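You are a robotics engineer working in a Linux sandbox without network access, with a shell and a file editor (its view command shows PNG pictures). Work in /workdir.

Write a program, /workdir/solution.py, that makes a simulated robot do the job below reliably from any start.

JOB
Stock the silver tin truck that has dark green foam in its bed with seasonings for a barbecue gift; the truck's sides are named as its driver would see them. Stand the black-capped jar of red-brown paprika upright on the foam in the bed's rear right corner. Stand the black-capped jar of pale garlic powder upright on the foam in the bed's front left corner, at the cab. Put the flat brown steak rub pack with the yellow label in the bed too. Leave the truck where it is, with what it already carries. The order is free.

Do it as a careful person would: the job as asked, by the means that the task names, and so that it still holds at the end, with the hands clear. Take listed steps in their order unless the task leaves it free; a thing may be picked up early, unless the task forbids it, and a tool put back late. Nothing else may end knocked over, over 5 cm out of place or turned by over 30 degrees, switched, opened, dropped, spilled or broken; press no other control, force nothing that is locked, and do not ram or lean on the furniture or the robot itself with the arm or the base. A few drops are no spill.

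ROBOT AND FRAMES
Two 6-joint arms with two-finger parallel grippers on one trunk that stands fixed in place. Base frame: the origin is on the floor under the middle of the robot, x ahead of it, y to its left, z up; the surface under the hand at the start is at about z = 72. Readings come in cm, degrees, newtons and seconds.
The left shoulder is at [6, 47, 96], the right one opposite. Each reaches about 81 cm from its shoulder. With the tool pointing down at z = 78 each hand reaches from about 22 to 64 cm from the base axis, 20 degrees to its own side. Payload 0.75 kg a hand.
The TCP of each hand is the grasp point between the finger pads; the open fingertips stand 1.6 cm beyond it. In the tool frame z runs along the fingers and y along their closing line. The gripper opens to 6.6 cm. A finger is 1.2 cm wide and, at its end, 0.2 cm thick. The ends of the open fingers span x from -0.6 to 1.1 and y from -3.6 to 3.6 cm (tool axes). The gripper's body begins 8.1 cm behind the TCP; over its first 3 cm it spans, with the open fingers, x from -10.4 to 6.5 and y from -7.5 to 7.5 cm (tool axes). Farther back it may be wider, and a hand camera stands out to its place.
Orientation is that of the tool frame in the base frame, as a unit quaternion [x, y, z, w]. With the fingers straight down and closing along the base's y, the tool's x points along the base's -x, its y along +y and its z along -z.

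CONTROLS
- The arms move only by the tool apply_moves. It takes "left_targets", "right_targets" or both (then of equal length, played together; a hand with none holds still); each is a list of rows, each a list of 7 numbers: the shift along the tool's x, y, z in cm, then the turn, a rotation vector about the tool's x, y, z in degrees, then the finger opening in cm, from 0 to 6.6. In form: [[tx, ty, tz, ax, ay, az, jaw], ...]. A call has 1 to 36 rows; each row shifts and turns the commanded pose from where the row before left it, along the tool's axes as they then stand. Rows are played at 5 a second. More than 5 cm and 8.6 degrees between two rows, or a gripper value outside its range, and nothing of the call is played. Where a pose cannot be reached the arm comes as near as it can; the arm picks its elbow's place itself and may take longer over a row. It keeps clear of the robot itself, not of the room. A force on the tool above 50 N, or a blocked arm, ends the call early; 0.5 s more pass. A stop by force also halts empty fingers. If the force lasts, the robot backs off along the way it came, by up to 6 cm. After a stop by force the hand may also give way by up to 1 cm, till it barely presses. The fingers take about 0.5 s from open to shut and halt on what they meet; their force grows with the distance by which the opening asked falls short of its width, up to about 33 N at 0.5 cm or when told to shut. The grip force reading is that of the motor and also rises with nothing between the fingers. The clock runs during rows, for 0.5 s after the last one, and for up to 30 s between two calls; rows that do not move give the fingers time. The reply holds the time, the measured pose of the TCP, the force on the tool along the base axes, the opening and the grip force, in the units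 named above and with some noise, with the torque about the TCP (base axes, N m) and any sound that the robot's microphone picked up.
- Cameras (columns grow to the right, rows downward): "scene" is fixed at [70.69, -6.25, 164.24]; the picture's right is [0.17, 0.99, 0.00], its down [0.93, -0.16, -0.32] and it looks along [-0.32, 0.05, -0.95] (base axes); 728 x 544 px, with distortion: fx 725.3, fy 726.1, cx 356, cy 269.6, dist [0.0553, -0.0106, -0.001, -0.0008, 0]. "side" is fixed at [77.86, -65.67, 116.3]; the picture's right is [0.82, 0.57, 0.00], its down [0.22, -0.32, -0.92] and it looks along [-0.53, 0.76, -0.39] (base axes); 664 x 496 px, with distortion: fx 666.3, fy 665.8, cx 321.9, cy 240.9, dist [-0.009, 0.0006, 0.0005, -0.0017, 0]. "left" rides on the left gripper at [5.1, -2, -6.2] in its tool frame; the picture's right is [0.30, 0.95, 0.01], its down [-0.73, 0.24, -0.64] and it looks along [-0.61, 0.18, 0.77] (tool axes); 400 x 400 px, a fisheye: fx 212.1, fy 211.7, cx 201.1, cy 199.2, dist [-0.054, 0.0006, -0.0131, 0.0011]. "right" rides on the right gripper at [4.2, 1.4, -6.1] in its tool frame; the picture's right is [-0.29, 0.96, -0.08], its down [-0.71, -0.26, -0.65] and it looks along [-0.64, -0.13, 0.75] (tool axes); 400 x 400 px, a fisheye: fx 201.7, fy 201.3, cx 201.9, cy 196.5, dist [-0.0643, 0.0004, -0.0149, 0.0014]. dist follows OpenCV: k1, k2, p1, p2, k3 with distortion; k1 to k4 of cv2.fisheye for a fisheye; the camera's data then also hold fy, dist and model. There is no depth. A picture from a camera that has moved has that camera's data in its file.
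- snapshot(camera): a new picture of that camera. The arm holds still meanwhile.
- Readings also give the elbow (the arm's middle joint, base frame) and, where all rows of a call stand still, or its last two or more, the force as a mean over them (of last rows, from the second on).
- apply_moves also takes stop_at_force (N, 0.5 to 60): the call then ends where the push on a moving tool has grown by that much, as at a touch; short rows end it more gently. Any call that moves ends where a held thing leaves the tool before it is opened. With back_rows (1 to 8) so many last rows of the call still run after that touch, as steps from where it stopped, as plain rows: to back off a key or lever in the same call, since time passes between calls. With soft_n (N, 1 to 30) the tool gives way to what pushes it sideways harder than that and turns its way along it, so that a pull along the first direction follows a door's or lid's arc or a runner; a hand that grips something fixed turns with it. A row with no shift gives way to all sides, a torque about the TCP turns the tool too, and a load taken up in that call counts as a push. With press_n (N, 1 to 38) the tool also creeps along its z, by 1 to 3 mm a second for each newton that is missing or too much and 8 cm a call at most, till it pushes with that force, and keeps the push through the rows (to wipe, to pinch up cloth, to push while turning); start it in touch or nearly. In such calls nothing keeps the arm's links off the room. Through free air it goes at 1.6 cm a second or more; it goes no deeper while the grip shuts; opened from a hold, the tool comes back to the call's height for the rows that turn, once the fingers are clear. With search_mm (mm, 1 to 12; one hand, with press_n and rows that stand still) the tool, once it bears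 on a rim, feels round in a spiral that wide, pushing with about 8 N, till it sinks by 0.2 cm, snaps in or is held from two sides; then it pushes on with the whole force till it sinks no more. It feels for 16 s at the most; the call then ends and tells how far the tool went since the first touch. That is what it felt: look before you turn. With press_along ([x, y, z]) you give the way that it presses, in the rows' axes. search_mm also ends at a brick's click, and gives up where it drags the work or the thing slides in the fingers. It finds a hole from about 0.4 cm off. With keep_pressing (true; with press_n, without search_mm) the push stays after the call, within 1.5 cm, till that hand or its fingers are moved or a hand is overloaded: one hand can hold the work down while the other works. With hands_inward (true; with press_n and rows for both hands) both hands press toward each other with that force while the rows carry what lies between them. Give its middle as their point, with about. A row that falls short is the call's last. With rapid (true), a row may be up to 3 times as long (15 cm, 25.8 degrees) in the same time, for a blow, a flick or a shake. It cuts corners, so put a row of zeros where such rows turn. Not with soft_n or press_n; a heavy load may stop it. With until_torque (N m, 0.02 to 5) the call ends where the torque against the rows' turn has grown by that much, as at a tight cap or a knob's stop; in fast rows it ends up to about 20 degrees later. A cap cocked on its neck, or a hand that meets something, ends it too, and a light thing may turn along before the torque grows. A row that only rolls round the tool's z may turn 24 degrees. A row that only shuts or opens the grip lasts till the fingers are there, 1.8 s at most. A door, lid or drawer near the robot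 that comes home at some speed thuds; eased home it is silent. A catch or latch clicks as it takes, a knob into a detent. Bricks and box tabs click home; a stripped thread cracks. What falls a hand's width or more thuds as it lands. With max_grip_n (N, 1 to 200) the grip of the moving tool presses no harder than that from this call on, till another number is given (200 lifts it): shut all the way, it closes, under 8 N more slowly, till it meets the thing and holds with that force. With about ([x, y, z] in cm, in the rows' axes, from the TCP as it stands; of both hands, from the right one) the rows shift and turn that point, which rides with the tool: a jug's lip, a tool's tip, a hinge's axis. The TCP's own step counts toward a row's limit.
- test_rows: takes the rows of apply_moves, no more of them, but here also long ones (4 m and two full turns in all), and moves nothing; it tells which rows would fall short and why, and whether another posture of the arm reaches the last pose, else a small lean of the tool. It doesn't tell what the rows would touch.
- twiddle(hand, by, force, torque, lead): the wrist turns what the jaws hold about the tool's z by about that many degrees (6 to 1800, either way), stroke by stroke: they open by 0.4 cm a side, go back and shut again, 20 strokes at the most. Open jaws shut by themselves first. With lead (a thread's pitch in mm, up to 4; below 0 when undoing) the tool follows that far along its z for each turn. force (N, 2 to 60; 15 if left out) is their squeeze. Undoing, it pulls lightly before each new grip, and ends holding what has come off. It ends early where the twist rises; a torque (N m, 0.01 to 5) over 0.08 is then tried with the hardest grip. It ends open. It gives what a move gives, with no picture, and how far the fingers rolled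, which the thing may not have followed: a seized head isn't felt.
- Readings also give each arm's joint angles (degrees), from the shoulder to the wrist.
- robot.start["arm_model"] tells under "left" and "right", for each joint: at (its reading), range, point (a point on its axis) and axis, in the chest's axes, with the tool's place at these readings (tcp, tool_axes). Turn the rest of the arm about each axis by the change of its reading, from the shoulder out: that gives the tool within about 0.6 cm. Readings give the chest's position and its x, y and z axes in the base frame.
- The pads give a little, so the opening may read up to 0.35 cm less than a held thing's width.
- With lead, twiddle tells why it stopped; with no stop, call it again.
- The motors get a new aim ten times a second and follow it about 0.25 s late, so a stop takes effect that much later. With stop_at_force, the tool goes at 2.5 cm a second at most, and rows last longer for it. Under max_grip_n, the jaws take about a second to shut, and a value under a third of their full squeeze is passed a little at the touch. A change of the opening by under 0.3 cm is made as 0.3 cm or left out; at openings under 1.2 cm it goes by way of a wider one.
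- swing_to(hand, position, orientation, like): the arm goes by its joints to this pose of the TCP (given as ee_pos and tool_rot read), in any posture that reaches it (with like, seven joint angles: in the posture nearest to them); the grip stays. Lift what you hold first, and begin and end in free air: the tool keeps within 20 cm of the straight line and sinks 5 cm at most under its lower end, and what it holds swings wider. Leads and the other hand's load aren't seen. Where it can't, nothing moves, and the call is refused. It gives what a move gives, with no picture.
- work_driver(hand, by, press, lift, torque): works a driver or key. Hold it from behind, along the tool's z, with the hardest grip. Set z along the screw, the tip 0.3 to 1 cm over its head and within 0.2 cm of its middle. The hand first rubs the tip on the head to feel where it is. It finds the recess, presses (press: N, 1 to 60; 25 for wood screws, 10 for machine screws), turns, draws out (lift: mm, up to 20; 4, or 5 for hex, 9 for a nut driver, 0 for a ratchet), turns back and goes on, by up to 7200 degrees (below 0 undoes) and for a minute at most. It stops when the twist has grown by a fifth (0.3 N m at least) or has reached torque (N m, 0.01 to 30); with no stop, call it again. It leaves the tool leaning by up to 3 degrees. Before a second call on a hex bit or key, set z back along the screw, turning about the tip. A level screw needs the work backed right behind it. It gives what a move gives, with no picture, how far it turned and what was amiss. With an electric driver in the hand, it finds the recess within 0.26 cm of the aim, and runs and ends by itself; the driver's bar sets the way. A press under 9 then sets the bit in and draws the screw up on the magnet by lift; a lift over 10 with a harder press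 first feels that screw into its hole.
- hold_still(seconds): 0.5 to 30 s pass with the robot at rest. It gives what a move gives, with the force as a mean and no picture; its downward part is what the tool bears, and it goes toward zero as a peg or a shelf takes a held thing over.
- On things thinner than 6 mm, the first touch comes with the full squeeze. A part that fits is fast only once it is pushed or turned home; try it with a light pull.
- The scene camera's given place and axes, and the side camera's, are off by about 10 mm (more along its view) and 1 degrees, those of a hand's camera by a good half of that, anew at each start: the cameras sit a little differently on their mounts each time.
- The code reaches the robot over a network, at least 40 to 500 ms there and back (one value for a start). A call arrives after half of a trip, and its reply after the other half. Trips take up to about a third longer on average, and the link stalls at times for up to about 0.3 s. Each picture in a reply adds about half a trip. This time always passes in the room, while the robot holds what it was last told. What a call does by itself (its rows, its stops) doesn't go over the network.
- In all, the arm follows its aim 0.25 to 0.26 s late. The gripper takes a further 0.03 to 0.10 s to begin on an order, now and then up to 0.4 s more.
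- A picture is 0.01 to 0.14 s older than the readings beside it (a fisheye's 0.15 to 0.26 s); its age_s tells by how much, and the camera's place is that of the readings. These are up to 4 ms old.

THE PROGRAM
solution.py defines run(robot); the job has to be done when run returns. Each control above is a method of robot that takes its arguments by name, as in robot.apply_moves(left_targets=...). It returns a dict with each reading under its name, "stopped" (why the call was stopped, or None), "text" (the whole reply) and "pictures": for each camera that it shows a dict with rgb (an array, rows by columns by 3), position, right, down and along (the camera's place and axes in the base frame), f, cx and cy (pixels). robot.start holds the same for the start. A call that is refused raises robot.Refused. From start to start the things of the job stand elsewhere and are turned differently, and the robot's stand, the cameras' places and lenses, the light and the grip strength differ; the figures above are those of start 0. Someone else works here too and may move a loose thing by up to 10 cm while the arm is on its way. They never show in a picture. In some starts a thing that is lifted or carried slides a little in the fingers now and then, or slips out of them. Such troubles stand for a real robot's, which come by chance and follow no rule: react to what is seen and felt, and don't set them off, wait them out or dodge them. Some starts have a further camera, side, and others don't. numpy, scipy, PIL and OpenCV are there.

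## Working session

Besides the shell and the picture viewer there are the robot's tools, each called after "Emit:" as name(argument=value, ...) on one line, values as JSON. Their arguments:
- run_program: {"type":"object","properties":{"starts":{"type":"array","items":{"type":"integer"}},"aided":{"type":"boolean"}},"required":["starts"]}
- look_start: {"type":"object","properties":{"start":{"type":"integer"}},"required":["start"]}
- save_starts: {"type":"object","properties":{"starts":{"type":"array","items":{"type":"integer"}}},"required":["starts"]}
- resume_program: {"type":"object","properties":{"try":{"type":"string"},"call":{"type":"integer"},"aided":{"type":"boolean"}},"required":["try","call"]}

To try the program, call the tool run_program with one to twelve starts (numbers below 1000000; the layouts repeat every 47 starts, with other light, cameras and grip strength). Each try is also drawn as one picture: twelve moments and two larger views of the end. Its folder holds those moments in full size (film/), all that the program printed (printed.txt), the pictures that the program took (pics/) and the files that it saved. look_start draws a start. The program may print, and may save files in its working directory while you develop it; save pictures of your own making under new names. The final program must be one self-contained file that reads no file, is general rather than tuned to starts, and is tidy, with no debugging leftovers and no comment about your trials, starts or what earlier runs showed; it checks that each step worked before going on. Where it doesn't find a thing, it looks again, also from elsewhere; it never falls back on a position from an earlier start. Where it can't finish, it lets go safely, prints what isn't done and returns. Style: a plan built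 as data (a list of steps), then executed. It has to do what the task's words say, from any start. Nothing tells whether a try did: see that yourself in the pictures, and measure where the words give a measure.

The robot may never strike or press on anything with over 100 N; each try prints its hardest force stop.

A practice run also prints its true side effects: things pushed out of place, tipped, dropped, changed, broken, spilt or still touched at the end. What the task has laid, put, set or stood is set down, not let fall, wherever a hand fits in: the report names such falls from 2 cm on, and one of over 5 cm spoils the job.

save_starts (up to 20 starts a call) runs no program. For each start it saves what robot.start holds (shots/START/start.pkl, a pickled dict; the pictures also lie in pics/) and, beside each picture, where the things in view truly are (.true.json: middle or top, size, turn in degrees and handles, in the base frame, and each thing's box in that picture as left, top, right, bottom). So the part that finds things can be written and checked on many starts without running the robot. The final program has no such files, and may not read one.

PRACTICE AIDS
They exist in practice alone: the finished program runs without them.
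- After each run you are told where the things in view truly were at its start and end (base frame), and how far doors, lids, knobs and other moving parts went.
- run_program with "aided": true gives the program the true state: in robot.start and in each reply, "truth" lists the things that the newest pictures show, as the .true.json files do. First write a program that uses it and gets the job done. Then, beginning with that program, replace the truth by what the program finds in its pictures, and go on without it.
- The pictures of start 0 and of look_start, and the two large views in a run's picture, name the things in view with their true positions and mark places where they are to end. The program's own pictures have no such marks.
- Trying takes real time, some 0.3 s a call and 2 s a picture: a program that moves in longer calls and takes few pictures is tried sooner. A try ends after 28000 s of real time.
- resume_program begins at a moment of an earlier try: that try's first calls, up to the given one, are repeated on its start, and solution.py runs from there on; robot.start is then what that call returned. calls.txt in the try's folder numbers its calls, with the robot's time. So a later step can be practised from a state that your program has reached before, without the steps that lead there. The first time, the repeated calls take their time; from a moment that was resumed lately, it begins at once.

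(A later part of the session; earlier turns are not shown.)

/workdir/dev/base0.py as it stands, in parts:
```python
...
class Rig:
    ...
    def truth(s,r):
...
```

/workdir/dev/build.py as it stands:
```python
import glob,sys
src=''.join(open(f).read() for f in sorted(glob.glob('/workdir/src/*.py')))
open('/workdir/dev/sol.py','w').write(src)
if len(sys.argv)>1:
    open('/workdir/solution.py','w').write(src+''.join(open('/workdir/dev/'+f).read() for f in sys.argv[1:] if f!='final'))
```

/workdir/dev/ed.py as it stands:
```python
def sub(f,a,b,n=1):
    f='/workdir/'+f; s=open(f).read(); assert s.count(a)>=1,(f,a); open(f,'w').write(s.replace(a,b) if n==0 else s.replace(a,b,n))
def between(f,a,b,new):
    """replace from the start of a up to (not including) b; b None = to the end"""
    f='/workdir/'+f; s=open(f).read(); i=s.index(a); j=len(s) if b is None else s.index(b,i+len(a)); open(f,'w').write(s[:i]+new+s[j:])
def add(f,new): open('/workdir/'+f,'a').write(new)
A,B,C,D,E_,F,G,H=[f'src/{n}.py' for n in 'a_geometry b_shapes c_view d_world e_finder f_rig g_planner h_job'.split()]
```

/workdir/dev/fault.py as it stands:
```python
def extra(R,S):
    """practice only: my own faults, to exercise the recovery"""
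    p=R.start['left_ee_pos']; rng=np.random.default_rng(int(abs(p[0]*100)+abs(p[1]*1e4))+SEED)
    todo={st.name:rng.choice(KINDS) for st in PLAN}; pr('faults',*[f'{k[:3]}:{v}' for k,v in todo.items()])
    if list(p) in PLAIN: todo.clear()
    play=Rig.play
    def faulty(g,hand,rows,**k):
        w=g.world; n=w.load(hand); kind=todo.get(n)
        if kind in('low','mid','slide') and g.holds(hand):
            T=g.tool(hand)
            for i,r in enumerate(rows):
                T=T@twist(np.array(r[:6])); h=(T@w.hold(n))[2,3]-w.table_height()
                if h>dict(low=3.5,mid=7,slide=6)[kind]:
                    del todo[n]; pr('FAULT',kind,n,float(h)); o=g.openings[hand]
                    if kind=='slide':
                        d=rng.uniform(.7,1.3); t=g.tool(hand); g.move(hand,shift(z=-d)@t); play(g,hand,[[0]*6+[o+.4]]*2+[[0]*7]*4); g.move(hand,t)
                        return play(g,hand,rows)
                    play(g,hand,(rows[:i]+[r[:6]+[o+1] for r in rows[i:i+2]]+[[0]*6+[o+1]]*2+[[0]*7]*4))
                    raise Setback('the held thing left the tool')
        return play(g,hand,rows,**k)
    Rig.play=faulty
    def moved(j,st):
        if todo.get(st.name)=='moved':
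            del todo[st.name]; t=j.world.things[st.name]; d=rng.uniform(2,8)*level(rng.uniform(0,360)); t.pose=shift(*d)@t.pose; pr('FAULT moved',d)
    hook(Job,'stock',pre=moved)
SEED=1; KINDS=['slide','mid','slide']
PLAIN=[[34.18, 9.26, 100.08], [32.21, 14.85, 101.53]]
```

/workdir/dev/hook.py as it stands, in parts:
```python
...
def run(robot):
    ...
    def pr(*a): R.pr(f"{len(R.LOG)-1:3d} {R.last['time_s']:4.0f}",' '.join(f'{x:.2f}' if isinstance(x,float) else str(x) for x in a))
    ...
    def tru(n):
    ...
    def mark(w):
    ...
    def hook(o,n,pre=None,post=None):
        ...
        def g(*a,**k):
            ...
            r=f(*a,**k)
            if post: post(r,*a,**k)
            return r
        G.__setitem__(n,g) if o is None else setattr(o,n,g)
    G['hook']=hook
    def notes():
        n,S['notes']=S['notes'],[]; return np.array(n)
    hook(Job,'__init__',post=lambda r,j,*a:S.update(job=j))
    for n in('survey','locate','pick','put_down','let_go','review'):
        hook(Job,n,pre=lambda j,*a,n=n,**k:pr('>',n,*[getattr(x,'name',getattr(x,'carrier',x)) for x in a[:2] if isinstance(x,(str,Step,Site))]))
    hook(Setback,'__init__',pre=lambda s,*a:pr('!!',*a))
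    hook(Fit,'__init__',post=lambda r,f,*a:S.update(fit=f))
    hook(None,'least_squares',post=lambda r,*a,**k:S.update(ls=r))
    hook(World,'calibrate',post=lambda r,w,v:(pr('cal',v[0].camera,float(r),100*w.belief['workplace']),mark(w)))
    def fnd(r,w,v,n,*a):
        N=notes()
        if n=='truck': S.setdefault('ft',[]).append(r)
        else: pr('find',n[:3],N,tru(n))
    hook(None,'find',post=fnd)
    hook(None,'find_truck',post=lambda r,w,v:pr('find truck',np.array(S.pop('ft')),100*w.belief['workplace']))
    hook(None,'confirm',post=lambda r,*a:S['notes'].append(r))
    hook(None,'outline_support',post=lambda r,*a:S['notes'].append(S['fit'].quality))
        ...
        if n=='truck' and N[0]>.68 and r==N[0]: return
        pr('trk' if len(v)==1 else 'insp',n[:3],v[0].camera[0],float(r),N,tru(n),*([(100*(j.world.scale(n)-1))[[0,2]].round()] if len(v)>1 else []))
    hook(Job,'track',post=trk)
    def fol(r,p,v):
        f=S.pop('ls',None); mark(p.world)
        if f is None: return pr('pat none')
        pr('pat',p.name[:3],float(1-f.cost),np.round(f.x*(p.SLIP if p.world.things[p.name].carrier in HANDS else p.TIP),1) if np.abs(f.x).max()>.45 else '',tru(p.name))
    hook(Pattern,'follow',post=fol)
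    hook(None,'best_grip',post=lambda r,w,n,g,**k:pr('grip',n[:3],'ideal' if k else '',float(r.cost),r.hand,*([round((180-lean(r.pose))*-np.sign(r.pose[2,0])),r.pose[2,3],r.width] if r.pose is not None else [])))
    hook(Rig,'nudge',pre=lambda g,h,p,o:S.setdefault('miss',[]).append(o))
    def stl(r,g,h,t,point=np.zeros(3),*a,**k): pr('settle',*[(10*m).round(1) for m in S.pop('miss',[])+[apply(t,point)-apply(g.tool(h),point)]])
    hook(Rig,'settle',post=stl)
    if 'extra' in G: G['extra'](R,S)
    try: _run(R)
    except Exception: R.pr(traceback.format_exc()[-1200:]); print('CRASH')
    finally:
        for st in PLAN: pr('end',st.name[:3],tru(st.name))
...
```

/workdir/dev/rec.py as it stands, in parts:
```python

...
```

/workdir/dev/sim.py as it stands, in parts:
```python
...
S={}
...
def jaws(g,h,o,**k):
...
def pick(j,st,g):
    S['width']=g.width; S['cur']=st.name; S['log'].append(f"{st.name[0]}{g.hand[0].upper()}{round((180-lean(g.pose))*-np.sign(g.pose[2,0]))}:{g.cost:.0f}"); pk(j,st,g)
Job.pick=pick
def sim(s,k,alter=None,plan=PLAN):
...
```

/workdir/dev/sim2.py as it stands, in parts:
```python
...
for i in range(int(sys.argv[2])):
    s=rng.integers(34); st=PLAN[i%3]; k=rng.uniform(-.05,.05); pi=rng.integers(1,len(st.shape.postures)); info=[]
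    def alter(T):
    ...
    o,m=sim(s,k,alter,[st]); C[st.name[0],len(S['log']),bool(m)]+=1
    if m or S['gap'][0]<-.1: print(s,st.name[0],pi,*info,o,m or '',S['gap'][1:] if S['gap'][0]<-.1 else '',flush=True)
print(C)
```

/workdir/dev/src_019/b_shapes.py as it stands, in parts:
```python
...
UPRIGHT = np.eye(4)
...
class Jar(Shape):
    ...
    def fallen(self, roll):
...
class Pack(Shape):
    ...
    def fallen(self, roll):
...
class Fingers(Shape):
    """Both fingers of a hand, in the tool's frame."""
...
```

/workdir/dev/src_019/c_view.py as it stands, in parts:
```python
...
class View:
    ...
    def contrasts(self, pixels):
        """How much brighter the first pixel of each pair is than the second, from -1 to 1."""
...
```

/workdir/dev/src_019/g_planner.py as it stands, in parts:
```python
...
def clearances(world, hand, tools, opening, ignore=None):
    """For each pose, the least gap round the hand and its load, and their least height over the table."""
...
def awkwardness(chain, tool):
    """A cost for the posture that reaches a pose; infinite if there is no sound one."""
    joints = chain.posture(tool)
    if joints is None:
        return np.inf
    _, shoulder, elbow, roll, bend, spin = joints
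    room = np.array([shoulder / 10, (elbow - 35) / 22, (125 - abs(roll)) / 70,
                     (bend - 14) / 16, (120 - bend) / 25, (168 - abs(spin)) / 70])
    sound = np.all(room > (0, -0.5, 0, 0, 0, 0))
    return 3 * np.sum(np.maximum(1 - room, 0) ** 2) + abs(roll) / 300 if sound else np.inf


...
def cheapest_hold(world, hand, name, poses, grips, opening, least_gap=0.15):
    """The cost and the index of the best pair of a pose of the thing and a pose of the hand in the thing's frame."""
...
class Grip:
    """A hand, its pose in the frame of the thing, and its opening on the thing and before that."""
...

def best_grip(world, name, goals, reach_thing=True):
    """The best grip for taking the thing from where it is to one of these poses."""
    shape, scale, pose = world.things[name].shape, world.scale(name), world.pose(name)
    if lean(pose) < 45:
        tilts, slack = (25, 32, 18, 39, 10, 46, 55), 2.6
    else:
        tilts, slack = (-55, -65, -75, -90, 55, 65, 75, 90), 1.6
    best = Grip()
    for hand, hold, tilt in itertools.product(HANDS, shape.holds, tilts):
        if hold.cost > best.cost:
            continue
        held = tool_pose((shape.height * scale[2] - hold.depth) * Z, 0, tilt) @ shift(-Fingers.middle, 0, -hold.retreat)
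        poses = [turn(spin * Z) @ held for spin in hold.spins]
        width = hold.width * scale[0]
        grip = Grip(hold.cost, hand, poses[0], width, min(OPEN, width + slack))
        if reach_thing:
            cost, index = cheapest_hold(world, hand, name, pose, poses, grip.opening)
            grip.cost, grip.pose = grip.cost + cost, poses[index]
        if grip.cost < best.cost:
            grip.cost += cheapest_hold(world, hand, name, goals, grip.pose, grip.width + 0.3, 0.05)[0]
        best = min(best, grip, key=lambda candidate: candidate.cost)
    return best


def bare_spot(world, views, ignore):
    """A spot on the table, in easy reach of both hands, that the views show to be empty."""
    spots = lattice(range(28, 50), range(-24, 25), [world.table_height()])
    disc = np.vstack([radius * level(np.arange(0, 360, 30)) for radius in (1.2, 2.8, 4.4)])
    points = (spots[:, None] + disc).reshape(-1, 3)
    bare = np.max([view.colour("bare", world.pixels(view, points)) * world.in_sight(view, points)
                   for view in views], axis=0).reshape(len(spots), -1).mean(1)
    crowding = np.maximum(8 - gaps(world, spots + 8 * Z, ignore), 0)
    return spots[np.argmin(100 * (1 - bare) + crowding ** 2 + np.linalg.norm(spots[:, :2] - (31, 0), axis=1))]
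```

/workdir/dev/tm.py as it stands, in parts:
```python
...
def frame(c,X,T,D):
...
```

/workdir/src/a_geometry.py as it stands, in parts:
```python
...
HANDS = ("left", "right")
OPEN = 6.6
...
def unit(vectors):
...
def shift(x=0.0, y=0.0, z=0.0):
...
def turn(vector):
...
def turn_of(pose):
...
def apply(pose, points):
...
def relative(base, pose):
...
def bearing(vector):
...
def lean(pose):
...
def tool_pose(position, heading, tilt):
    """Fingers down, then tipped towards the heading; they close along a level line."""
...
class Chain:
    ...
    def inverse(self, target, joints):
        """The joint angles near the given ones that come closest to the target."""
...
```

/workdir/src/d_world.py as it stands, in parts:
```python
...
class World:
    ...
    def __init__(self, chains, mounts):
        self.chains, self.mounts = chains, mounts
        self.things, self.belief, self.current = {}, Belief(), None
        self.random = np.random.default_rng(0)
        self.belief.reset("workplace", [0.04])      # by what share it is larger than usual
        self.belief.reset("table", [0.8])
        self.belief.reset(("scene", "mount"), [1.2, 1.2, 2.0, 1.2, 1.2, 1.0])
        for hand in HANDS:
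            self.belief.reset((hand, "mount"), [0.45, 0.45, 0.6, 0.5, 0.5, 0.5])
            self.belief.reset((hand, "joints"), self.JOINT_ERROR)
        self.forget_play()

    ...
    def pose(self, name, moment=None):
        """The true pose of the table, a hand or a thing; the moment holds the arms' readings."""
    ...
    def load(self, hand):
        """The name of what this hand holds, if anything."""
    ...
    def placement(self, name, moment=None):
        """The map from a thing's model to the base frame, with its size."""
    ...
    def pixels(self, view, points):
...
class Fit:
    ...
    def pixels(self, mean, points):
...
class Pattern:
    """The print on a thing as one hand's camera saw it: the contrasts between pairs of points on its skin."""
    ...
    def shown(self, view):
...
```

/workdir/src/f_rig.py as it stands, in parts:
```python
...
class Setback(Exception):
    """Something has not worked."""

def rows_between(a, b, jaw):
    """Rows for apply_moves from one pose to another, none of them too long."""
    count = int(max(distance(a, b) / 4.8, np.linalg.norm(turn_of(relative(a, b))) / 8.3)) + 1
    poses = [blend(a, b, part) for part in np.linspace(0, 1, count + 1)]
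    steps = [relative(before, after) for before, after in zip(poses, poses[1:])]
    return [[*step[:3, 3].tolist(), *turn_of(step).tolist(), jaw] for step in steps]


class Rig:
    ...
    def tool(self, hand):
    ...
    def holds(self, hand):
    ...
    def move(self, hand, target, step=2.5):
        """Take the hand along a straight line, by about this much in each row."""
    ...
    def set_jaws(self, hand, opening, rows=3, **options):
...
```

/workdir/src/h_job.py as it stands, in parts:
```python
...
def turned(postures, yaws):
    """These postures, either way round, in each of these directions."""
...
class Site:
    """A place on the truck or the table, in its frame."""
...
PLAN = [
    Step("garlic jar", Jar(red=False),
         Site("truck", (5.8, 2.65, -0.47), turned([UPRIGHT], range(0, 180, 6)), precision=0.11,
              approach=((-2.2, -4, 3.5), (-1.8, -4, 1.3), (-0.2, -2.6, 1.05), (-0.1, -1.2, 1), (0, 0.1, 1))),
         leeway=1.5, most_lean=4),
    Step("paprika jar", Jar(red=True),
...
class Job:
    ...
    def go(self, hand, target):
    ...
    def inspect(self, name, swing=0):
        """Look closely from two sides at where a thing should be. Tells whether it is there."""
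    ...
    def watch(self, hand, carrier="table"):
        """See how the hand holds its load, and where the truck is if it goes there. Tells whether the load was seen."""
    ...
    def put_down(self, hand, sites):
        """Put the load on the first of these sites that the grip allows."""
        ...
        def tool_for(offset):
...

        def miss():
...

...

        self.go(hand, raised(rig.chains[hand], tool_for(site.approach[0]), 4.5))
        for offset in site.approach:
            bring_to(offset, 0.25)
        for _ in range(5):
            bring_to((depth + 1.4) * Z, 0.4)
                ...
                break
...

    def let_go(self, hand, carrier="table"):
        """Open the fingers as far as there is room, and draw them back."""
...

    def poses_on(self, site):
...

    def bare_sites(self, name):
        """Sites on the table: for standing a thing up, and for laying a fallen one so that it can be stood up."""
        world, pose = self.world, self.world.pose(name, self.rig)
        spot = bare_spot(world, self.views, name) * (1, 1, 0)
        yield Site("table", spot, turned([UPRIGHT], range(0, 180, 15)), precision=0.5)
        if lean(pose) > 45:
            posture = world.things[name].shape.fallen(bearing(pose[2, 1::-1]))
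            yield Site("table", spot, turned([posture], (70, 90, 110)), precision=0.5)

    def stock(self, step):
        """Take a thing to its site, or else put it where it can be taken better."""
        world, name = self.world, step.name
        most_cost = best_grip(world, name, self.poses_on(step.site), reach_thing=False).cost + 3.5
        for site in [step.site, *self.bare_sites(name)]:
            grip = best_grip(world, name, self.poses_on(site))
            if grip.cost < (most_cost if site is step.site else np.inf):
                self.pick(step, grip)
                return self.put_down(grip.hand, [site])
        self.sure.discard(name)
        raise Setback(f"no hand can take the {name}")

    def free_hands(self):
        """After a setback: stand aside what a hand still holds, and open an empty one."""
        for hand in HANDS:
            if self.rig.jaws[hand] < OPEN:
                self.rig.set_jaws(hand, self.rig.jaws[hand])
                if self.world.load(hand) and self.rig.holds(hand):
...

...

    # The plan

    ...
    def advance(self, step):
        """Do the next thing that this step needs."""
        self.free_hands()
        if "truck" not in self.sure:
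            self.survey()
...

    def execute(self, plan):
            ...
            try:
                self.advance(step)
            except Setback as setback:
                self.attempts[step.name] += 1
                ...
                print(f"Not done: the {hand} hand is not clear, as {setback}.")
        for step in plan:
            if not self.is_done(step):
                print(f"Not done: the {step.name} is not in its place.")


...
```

```bash
cd /workdir/dev; cat > e2.py <<'E'
from ed import *
sub(H,"""tool_for(site.approach[0]), 4.5))
""","""tool_for(site.approach[0]), 4.5))
        if site.carrier == "table" and not self.watch(hand):
            return self.release(hand)
""")
between(H,"    def free_hands(self","    # The plan",'''    def free_hand(self, hand):
        """After a setback: stand aside what the hand still holds, or else set it down where it is."""
        rig = self.rig
        if rig.jaws[hand] < OPEN:
            rig.set_jaws(hand, rig.jaws[hand])
        for _ in range(2):
            if (name := self.world.load(hand)) and rig.holds(hand):
                succeeds(self.put_down, hand, self.bare_sites(name))
        if rig.jaws[hand] < OPEN:
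            self.release(hand)

''')
sub(H,"    def let_go(self",'''    def release(self, hand):
        """Lower what the hand may hold, step by step, until it bears on something, and let go."""
        rig = self.rig
        while rig.holds(hand) and clearances(self.world, hand, [rig.tool(hand)], rig.openings[hand])[0] > 0:
            before = rig.tool(hand)
            rig.move(hand, shift(z=-0.8) @ before, 0.3)
            if before[2, 3] - rig.tool(hand)[2, 3] < 0.35:
                break
        self.let_go(hand)

    def let_go(self''')
sub(H,"        self.free_hands()\n","        for hand in HANDS:\n            self.free_hand(hand)\n")
between(H,"            try:\n                self.advance","        for step in plan:\n            if not",'''            if not succeeds(self.advance, step):
                self.attempts[step.name] += 1
        for hand in HANDS:
            if not any(succeeds(self.free_hand, hand) and succeeds(self.park, hand) for _ in range(2)):
                print(f"Not done: the {hand} hand is not clear.")
''')
sub(F,'''def rows_between''','''def succeeds(action, *arguments):
    """Do something. Tells whether that went without a setback."""
    try:
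        action(*arguments)
    except Setback as setback:
        print(f"Setback: {setback}.")
        return False
    return True


def rows_between''')
sub(H,"""        for site in [step.site, *self.bare_sites(name)]:
""","""        fallen_jar = step.shape.is_round and lean(world.pose(name)) > 45
        for site in [step.site, *self.bare_sites(name)][fallen_jar:]:
""")
sub(H,"fallen_jar = step.shape.is_round and lean(world.pose(name)) > 45\n        for site in [step.site, *self.bare_sites(name)][fallen_jar:]:","has_fallen = lean(world.pose(name)) > step.most_lean + 45\n        for site in [step.site] * (not has_fallen) + list(self.bare_sites(name)):")
sub(G,"(31, 0), axis=1","(36, 0), axis=1")
sub('dev/hook.py',"    hook(None,'least_squares',post=lambda r,*a,**k:S.update(ls=r))\n","")
between('dev/hook.py',"    def fol(r,p,v):","    hook(None,'best_grip'","""    pf=Pattern.follow
    def fol(p,v):
        w=p.world; sh=p.shown(v); a=w.pose(p.name,v)
        def sc(): return float(unit(v.contrasts(w.pixels(v,apply(w.placement(p.name,v),p.pairs[:,sh]))))@unit(p.contrasts[sh])) if sh.any() else 0.
        s0=sc(); r=pf(p,v); mark(w); d=relative(a,w.pose(p.name,v))
        pr('pat',p.name[:3],s0,*(['LOST',sh.sum()] if not r else [] if np.allclose(d,np.eye(4)) else ['->',sc(),d[:3,3].round(1),turn_of(d).round()]),tru(p.name))
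        return r
    Pattern.follow=fol
""")
sub('dev/hook.py',"'let_go','review'","'let_go','release','review'")
E
python3 e2.py; python3 build.py; grep -n "Pat:" -A4 sim.py; export OMP_NUM_THREADS=1; (timeout 550 python3 sim2.py 1 60 > s1.txt &  timeout 550 python3 sim2.py 2 60 > s2.txt; wait); cut -c1-220 s1.txt s2.txt
```

```text
21:class Pat:
22-    def __init__(s,*a): pass
23-    def follow(s,v): return True
24-sol.Pattern=Pat; World.calibrate=lambda *a:1; Job.track=lambda *a,**k:1
25-def find(w,v,n,shape,*a): w.put(n,shape,'table',S['T'][n]); return 1
2 s 1 [41.  7.] -42  gap4.89 el44 b24 {'no hand can take the steak rub pack.': 5, 'Not done: the steak rub pack is not in its place.': 1} 
13 g 1 [36. 24.] 11 gL55:3 gL39:3 gap-0.11 el26 b33  ('garlic jar', ['put_down', 'stock', 'advance'], array([52.,  1., 82.]))
9 p 1 [ 40. -14.] 84  gap5.42 el30 b34 {'no hand can take the paprika jar.': 5, 'Not done: the paprika jar is not in its place.': 1} 
33 p 1 [39. -8.] 42  gap5.21 el32 b32 {'no hand can take the paprika jar.': 5, 'Not done: the paprika jar is not in its place.': 1} 
31 g 1 [44. 21.] -177 gL55:4 gR32:2 gap-0.2 el35 b24  ('garlic jar', ['put_down', 'stock', 'advance'], array([55., -3., 88.]))
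28 p 1 [ 38. -30.] 47 pR90:4 pL90:13 pL25:0 gap-0.16 el-12 b30  ('paprika jar', ['lift', 'let_go', 'put_down'], array([36., -0., 85.]))
22 g 1 [37. 22.] 144 gL-90:4 gL-90:6 gL-90:6 gL-90:6 gL-90:6 gL-90:6 gL-90:6 gap-0.1 el25 b33 {'Not done: the garlic jar is not in its place.': 1} 
29 g 1 [36. 23.] 142 gL-90:4 gL75:8 gR18:2 gap-0.14 el26 b28  ('garlic jar', ['put_down', 'stock', 'advance'], array([ 57., -14.,  80.]))
22 s 1 [ 35. -20.] 90 sR90:6 sR-90:5 sR-90:5 sR-90:5 sR-90:5 sR-90:5 sR-90:5 gap-0.07 el26 b35 {'Not done: the steak rub pack is not in its place.': 1} 
Counter({('g', 2, False): 18, ('p', 2, False): 17, ('s', 2, False): 11, ('s', 1, False): 6, ('p', 0, True): 2, ('s', 0, True): 1, ('s', 4, False): 1, ('p', 3, False): 1, ('g', 10, True): 1, ('g', 3, False): 1, ('s', 10, 
7 s 1 [ 30. -14.] -144 sR-90:5 sR-90:5 sR-90:5 sR-90:5 sR-90:5 sR-90:5 sR-90:5 gap0.28 el32 b36 {'Not done: the steak rub pack is not in its place.': 1} 
21 p 1 [ 34. -23.] 32 pR90:4 pL90:15 pL25:0 gap-0.16 el23 b29  ('paprika jar', ['put_down', 'stock', 'advance'], array([32.,  0., 81.]))
26 s 2 [ 29. -18.] 163 sR-90:6 sR-90:6 sR-90:6 sR-90:6 sR-90:6 sR-90:6 sR-90:6 gap-0.3 el26 b30 {'Not done: the steak rub pack is not in its place.': 1} ('steak rub pack', ['put_down', 'stock', 'advance'], array([38., -1
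3 g 1 [38. 20.] 152 gL90:17 gL32:1 gap-0.18 el25 b31  ('garlic jar', ['put_down', 'stock', 'advance'], array([33.,  0., 79.]))
24 p 1 [ 40. -19.] -155 pR-90:5 pL90:5 pL90:5 pL90:5 pL90:5 pL90:5 pL90:5 gap-0.1 el25 b32 {'Not done: the paprika jar is not in its place.': 1} 
12 p 1 [ 48. -11.] 115 pR75:7 pR75:7 pR75:7 pR75:7 pR75:7 gap0.31 el-11 b26 {"a pose is out of the right arm's reach.": 15, 'Not done: the paprika jar is not in its place.': 1} 
5 s 1 [ 40. -28.] 142 sR55:7 sR25:0 gap-0.16 el37 b27  ('steak rub pack', ['put_down', 'stock', 'advance'], array([35.,  0., 76.]))
17 g 1 [34. 17.] 176 gL-55:5 gR25:2 gap-0.26 el49 b29  ('garlic jar', ['put_down', 'stock', 'advance'], array([53., -4., 82.]))
18 s 1 [37. 10.] -46  gap5.04 el35 b28 {'no hand can take the steak rub pack.': 5, 'Not done: the steak rub pack is not in its place.': 1} 
15 g 1 [39. 37.] 172  gap4.72 el25 b27 {'no hand can take the garlic jar.': 5, 'Not done: the garlic jar is not in its place.': 1} 
10 s 2 [29. -6.] 170 sL-90:6 sL-90:6 sL-90:6 sL-90:6 sL-90:6 sL-90:6 sL-90:6 gap-0.3 el24 b33 {'Not done: the steak rub pack is not in its place.': 1} ('steak rub pack', ['put_down', 'stock', 'advance'], array([37.,  1.,
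25 s 1 [ 25. -21.] -137  gap5.86 el24 b33 {'no hand can take the steak rub pack.': 5, 'Not done: the steak rub pack is not in its place.': 1} 
Counter({('g', 2, False): 19, ('p', 2, False): 17, ('s', 2, False): 13, ('s', 10, True): 3, ('s', 1, False): 2, ('s', 0, True): 2, ('p', 3, False): 1, ('p', 10, True): 1, ('p', 5, True): 1, ('g', 0, True): 1})
```

```bash
cd /workdir/dev; python3 - <<'E'
from ed import *
sub(G,"(36, 0), axis=1","(31, 0), axis=1")
sub('dev/sim2.py',"if m or S['gap'][0]<-.1:","if m or S['gap'][0]<-.35 or len(S['log'])>2:")
sub('dev/sim2.py',"st=PLAN[i%3]","st=PLAN[min(i%4,2)]")
sub('dev/sim2.py',",S['gap'][1:] if S['gap'][0]<-.1 else ''","")
E
python3 build.py; export OMP_NUM_THREADS=1; (timeout 570 python3 sim2.py 1 80 > s1.txt &  timeout 570 python3 sim2.py 2 80 > s2.txt; wait); cut -c1-260 s1.txt s2.txt | sed "s/, 'Not done.*//"
```

```text
2 s 1 [41.  7.] -42  gap4.89 el44 b24 {'no hand can take the steak rub pack.': 5
18 s 2 [34.  4.] 9 sL90:6 sR-55:5 sL25:0 gap-0.3 el23 b24 
24 s 1 [ 27. -20.] -165 sR-90:5 sR-65:9 sL25:0 gap0.26 el28 b31 
25 p 1 [ 37. -24.] 51 pR90:4 pL75:7 pL25:0 gap-0.1 el24 b29 
27 s 2 [ 26. -13.] -111 sR-90:6 sL90:14 sL25:0 gap-0.3 el26 b28 
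13 g 1 [35. 23.] 137 gL-90:4 gL-55:4 gL39:3 gap-0.1 el33 b32 
0 s 2 [28. -9.] 168 sR-90:6 sR-55:5 sR25:0 gap-0.3 el34 b24 
0 p 1 [ 48. -23.] -30  gap5.54 el44 b27 {'no hand can take the paprika jar.': 5
11 s 2 [ 39. -11.] -2 sR90:6 sL-55:5 sL25:0 gap-0.3 el23 b25 
24 s 1 [ 29. -17.] -150 sR-90:5 sR-65:8 sL25:0 gap0.2 el26 b35 
21 p 1 [ 43. -22.] 13  gap4.79 el40 b40 {'no hand can take the paprika jar.': 5
23 s 1 [ 28. -14.] 36 sR90:5 sR90:5 sR90:5 sR90:5 sR90:5 sR90:5 sR90:5 gap0.28 el24 b32 {'Not done: the steak rub pack is not in its place.': 1}
33 p 1 [ 51. -13.] 21  gap4.06 el42 b27 {'no hand can take the paprika jar.': 5
13 s 2 [ 32. -12.] -120 sR-90:6 sR90:6 sL-55:5 sL25:0 gap-0.3 el23 b27 
Counter({('s', 2, False): 26, ('g', 2, False): 19, ('p', 2, False): 16, ('s', 3, False): 6, ('s', 1, False): 5, ('p', 0, True): 3, ('s', 0, True): 1, ('p', 3, False): 1, ('g', 3, False): 1, ('s', 10, True): 1, ('s', 4, False): 1})
15 s 2 [ 36. -10.] -140 sR-90:6 sR90:13 sL25:0 gap-0.3 el25 b27 
16 s 1 [ 33. -23.] -150 sR-90:5 sR-55:7 sL25:0 gap0.28 el33 b33 
10 p 1 [ 48. -16.] 50  gap5.3 el45 b32 {'no hand can take the paprika jar.': 5
26 s 1 [ 30. -24.] -123 sR-90:5 sR-65:7 sR25:0 gap0.28 el27 b27 
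21 s 2 [32. -7.] 14  gap4.9 el41 b36 {'no hand can take the steak rub pack.': 5
13 s 2 [ 28. -15.] 115 sR90:6 sR90:6 sR90:6 sR90:6 sR90:6 sR90:6 sR90:6 gap-0.3 el24 b31 {'Not done: the steak rub pack is not in its place.': 1}
22 g 1 [44. 17.] -69 gL75:6 gap0.31 el34 b37 {"a pose is out of the left arm's reach.": 31
24 s 1 [ 30. -14.] -144 sR-90:5 sR-75:5 sR-75:5 sR-75:5 sR-75:5 sR-75:5 sR-75:5 gap0.13 el25 b36 {'Not done: the steak rub pack is not in its place.': 1}
8 g 1 [34. 19.] 11  gap4.88 el38 b38 {'no hand can take the garlic jar.': 5
Counter({('s', 2, False): 26, ('p', 2, False): 19, ('g', 2, False): 18, ('s', 1, False): 8, ('s', 3, False): 3, ('s', 10, True): 2, ('p', 0, True): 1, ('s', 0, True): 1, ('g', 1, True): 1, ('g', 0, True): 1})
```

```bash
cd /workdir/dev; cat > e3.py <<'E'
from ed import *
between(G,"def best_grip","def bare_spot",'''def best_grip(world, name, pose, goals, reach_thing=True):
    """The best grip for taking the thing from this pose to one of the goals."""
    shape, scale = world.things[name].shape, world.scale(name)
    if lean(pose) < 45:
        slack, approaches = 2.6, [(tilt, 0) for tilt in (25, 32, 18, 39, 10, 46, 55)]
    else:
        slack, approaches = 1.6, [(side * tilt, lower) for side in (-1, 1)
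                                  for tilt, lower in ((55, 0), (65, 0), (75, 0), (90, 0), (90, 2.7), (90, 5.4))]
    best = Grip()
    for hand, hold, (tilt, lower) in itertools.product(HANDS, shape.holds, approaches):
        if hold.cost > best.cost:
            continue
        point = (shape.height * scale[2] - hold.depth - lower) * Z
        held = tool_pose(point, 0, tilt) @ shift(-Fingers.middle, 0, -hold.retreat)
        poses = [turn(spin * Z) @ held for spin in hold.spins]
        width = hold.width * scale[0]
        grip = Grip(hold.cost, hand, poses[0], width, min(OPEN, width + slack))
        if reach_thing:
            cost, index = cheapest_hold(world, hand, name, pose, poses, grip.opening)
            grip.cost, grip.pose = grip.cost + cost, poses[index]
        if grip.cost < best.cost:
            grip.cost += cheapest_hold(world, hand, name, goals, grip.pose, grip.width + 0.3, 0.05)[0]
        best = min(best, grip, key=lambda candidate: candidate.cost)
    return best


''')
between(H,"    def bare_sites","    def free_hand",'''    def bare_sites(self, name):
        """Sites on the table: for standing a thing up, and for laying a fallen one so that it can be stood up."""
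        world, pose = self.world, self.world.pose(name, self.rig)
        spot = bare_spot(world, self.views, name) * (1, 1, 0)
        yield (standing := Site("table", spot, turned([UPRIGHT], range(0, 180, 15)), precision=0.5))
        if lean(pose) > 45:
            posture = world.things[name].shape.fallen(bearing(pose[2, 1::-1]))
            sites = [Site("table", spot, turned([posture], [yaw]), precision=0.5) for yaw in range(0, 360, 30)]
            costs = [best_grip(world, name, self.poses_on(site)[0], self.poses_on(standing)).cost for site in sites]
            yield from (sites[index] for index in np.argsort(costs))

    def stock(self, step):
        """Take a thing to its site, or else put it where it can be taken better. A fallen jar is stood up first."""
        world, name, pose = self.world, step.name, self.world.pose(step.name)
        most_cost = best_grip(world, name, pose, self.poses_on(step.site), reach_thing=False).cost + 3.5
        if lean(pose) > 45:
            most_cost = np.inf if step.most_lean > 45 else 0
        for site in itertools.chain([step.site], self.bare_sites(name)):
            grip = best_grip(world, name, pose, self.poses_on(site))
            if grip.cost < (most_cost if site is step.site else np.inf):
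                self.pick(step, grip)
                return self.put_down(grip.hand, [site])
        self.sure.discard(name)
        raise Setback(f"no hand can take the {name}")

''')
sub('dev/hook.py',"lambda r,w,n,g,**k:pr('grip'","lambda r,w,n,p,g,**k:pr('grip'")
sub('dev/sim.py',":{g.cost:.0f}","@{g.pose[2,3]:.0f}:{g.cost:.0f}")
E
python3 e3.py; python3 build.py; export OMP_NUM_THREADS=1; (timeout 570 python3 sim2.py 1 80 > s1.txt &  timeout 570 python3 sim2.py 2 80 > s2.txt; wait); cut -c1-260 s1.txt s2.txt | sed "s/, 'Not done.*//"
```

```text
31 s 1 [34. -3.] 11 sR75@7:9 gap-0.4 el26 b40 
25 p 1 [ 37. -24.] 51 pR90@5:4 pL55@8:3 pL25@8:0 gap-0.1 el24 b30 
13 g 1 [35. 23.] 137 gL-90@3:4 gL-55@8:3 gL39@9:3 gap-0.1 el36 b32 
0 p 1 [ 48. -23.] -30  gap5.54 el44 b27 {'no hand can take the paprika jar.': 5
21 p 1 [ 43. -22.] 13 pR90@6:4 pL-55@8:4 pL25@8:0 gap-0.1 el23 b30 
33 p 1 [ 51. -13.] 21  gap4.06 el42 b27 {'no hand can take the paprika jar.': 5
Counter({('s', 1, False): 31, ('g', 2, False): 19, ('p', 2, False): 16, ('s', 2, False): 9, ('p', 3, False): 2, ('p', 0, True): 2, ('g', 3, False): 1})
15 s 2 [ 36. -10.] -140 sR-90@7:10 gap0.2 el25 b27 {"a pose is out of the right arm's reach.": 11, 'the steak rub pack cannot be put there with this grip.': 20
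10 p 1 [ 48. -16.] 50 pR90@6:4 pR-55@8:3 pL18@8:0 gap-0.1 el45 b32 
22 g 1 [44. 17.] -69 gL75@8:6 gap0.31 el34 b37 {"a pose is out of the left arm's reach.": 31
24 s 1 [ 24. -23.] 42 sR75@7:9 gap-0.38 el25 b39 
8 g 1 [34. 19.] 11 gL90@6:4 gL-55@8:4 gL32@8:0 gap-0.1 el38 b38 
Counter({('s', 1, False): 31, ('p', 2, False): 19, ('g', 2, False): 18, ('s', 2, False): 8, ('s', 1, True): 1, ('p', 3, False): 1, ('g', 1, True): 1, ('g', 3, False): 1})
```

```bash
cd /workdir/dev; cat > sim4.py <<'E'
from sim import *
import traceback
n=[0]
def ini(s,*a):
    n[0]+=1
    if n[0]<4:
        st=inspect.stack()[1:7]; print([f.function for f in st]); 
        for f in st:
            L=f.frame.f_locals
            if f.function=='move': g=L['self']; print(g.joints[L['hand']].round(),g.tool(L['hand'])[:3,3].round(1),L['target'][:3,3].round(1),L['chain'].inverse(L['target'],g.joints[L['hand']]).round(),L['chain'].limits.T)
Setback.__init__=ini
rng=np.random.default_rng(2)
for i in range(80):
    s=rng.integers(34); st=PLAN[min(i%4,2)]; k=rng.uniform(-.05,.05); pi=rng.integers(1,len(st.shape.postures)); info=[]
    def alter(T):
        while True:
            p=T[st.name][:2,3]+rng.normal(size=2)*4; P=shift(*p)@turn(rng.uniform(0,360)*Z)@st.shape.postures[pi]
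            q=apply(relative(T['truck'],P),[(0,0,0),(0,0,9)])
            if np.all((np.abs(q[:,0]-5.5)>16)|(np.abs(q[:,1])>9.5)) and apply(P,[(0,0,0),(0,0,9)])[:,0].min()>21: break
        T[st.name]=P
        if (s,round(bearing(P[:,2]))) not in ((15,-140),(22,-69)): raise ZeroDivisionError
    try: n[0]=0; print(sim(s,k,alter,[st])[0])
    except ZeroDivisionError: pass
E
OMP_NUM_THREADS=1 python3 sim4.py
```

```text
sR-90@7:10 gap0.2 el25 b27
gL75@8:6 gap0.31 el34 b37
```

```bash
cd /workdir/dev; sed -i 's/^n=\[0\]/n=[0]; import functools; print=functools.partial(print,file=sys.stderr)/' sim4.py; OMP_NUM_THREADS=1 python3 sim4.py 2>&1 | cut -c1-250
```

```text
['move', 'put_down', 'stock', 'advance', 'succeeds', 'execute']
[  68.   69.   53. -110.   61.  -53.] [46.4  9.  85.4] [46.4  9.  84.4] [  68.   70.   52. -111.   61.  -52.] [[-175. -104.    2. -175. -105. -175.]
 [ 175.   70.  178.  175.  126.  175.]]
['put_down', 'succeeds', 'free_hand', 'advance', 'succeeds', 'execute']
['put_down', 'succeeds', 'free_hand', 'advance', 'succeeds', 'execute']
sR-90@7:10 gap0.2 el25 b27
['move', 'put_down', 'stock', 'advance', 'succeeds', 'execute']
[  42.   69.   51.   68.   97. -124.] [30.9 -0.  80.7] [30.9 -0.1 79.7] [  42.   71.   50.   68.   97. -125.] [[-175. -104.    2. -175. -105. -175.]
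 [ 175.   70.  178.  175.  126.  175.]]
['move', 'put_down', 'succeeds', 'free_hand', 'advance', 'succeeds']
[  42.   69.   51.   68.   97. -124.] [30.9 -0.  80.7] [30.9 -0.1 79.7] [  42.   71.   50.   68.   97. -125.] [[-175. -104.    2. -175. -105. -175.]
 [ 175.   70.  178.  175.  126.  175.]]
['move', 'put_down', 'succeeds', 'free_hand', 'advance', 'succeeds']
[  42.   69.   51.   68.   97. -124.] [30.9 -0.  80.7] [30.9 -0.1 79.7] [  42.   71.   50.   68.   97. -125.] [[-175. -104.    2. -175. -105. -175.]
 [ 175.   70.  178.  175.  126.  175.]]
gL75@8:6 gap0.31 el34 b37
```

```bash
cd /workdir/dev; sed -n '41,70p' sim.py; python3 - <<'E'
import pickle,glob,numpy as np
for f in sorted(glob.glob('/workdir/runs/015_*/log.pkl')):
    L=pickle.load(open(f,'rb')); print(f.split('/')[3],[max(e['r'][h+'_joint angles'][1] for e in L if e['kind']=='go') for h in('left','right')],end='; ')
E
```

```text
    return f"{' '.join(S['log'][:7])} gap{S['gap'][0]} el{S['elbow']:.0f} b{S['bend']:.0f}",dict(msgs)
if __name__=='__main__':
    k=float(sys.argv[1])
    for s in map(int,sys.argv[2:]) if sys.argv[2:] else range(34):
        o,m=sim(s,k)
        if m or S['gap'][0]<-.1 or len(S['log'])>4 or sys.argv[2:]: print(s,o,m or '',S['gap'][1:] if S['gap'][0]<-.1 else '',flush=True)
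015_start104 [62.9, 50.9]; 015_start114 [60.4, 53.9]; 015_start116 [56.5, 53.5]; 015_start119 [52.9, 56.1]; 015_start120 [45.7, 62.4]; 015_start122 [46.5, 49.3]; 015_start123 [46.9, 52.6]; 015_start125 [54.0, 55.0]; 
```

```bash
cd /workdir/dev; python3 - <<'E'
from ed import *
sub(G,"""    room = np.array([shoulder / 10, (elbow - 35) / 22, (125 - abs(roll)) / 70,
                     (bend - 14) / 16, (120 - bend) / 25, (168 - abs(spin)) / 70])
    sound = np.all(room > (0, -0.5, 0, 0, 0, 0))
""","""    room = np.array([(elbow - 35) / 22, shoulder / 10, (68 - shoulder) / 3, (125 - abs(roll)) / 70,
                     (bend - 14) / 16, (120 - bend) / 25, (168 - abs(spin)) / 70])
    sound = room[0] > -0.5 and room[1:].min() > 0
""")
E
python3 build.py; export OMP_NUM_THREADS=1; (timeout 570 python3 sim.py -0.07 > s1.txt &  timeout 570 python3 sim.py 0.07 > s2.txt; wait); cut -c1-200 s1.txt; echo; cut -c1-200 s2.txt | sed "s/, 'Not done.*//"; python3 - <<'E'
import glob,json,numpy as np
from off import *
print(sorted(round(truth(s)['gift truck bed'][0]['size'][0]/15.65-1,3) for s in [int(p.split('/')[-1]) for p in glob.glob('/workdir/shots/*')]))
E
```

```text
22 gL39@8:3 pR32@8:1 sR10@6:1 gap-0.2 el23 b22  ('garlic jar', ['put_down', 'stock', 'advance'], array([49., -5., 79.]))

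15 gL32@9:1 pR25@9:0 pL25@9:0 sR18@7:0 sL25@7:0 gap0.37 el31 b31  
33 gL39@9:2 pR25@9:0 pL25@9:0 sR25@7:0 sL25@7:0 gap0.06 el33 b27  
[-0.035, -0.035, -0.035, -0.035, -0.035, -0.035, -0.035, -0.029, -0.029, -0.029, -0.029, -0.029, -0.029, -0.029, -0.029, -0.022, -0.022, -0.022, -0.022, -0.022, -0.016, -0.016, -0.016, -0.016, -0.01, -0.01, -0.01, -0.01, -0.01, -0.01, -0.01, -0.003, -0.003, -0.003, -0.003, -0.003, -0.003, -0.003, -0.003, 0.003, 0.003, 0.003, 0.003, 0.003, 0.003, 0.003, 0.003, 0.003, 0.003, 0.003, 0.003, 0.003, 0.003, 0.003, 0.01, 0.01, 0.01, 0.01, 0.01, 0.01, 0.01, 0.01, 0.01, 0.016, 0.016, 0.016, 0.016, 0.016, 0.016, 0.016, 0.016, 0.016]
```

```bash
cd /workdir/dev; python3 - <<'E'
from ed import *
sub('dev/fault.py',"    hook(Job,'stock',pre=moved)\n","""    hook(Job,'stock',pre=moved)
    watch=Job.watch
    def blind(j,hand,carrier='table'):
        g=j.rig; n=j.world.load(hand)
        if todo.get(n)=='blind' and carrier=='table':
            todo[n]='blind2'; d=rng.uniform(0,2.5); t=j.world.things[n]; t.pose=t.pose@shift(z=d); pr('FAULT blind',d); return False
        if todo.get(n)=='blind2':
            if carrier=='truck': raise Setback('shifted')
            del todo[n]; return False
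        return watch(j,hand,carrier)
    Job.watch=blind
""")
sub('dev/fault.py',"SEED=1; KINDS=['slide','mid','slide']","SEED=2; KINDS=['blind','mid','slide','blind']")
E
python3 build.py rec.py hook.py fault.py
```

```text
(no output)
```

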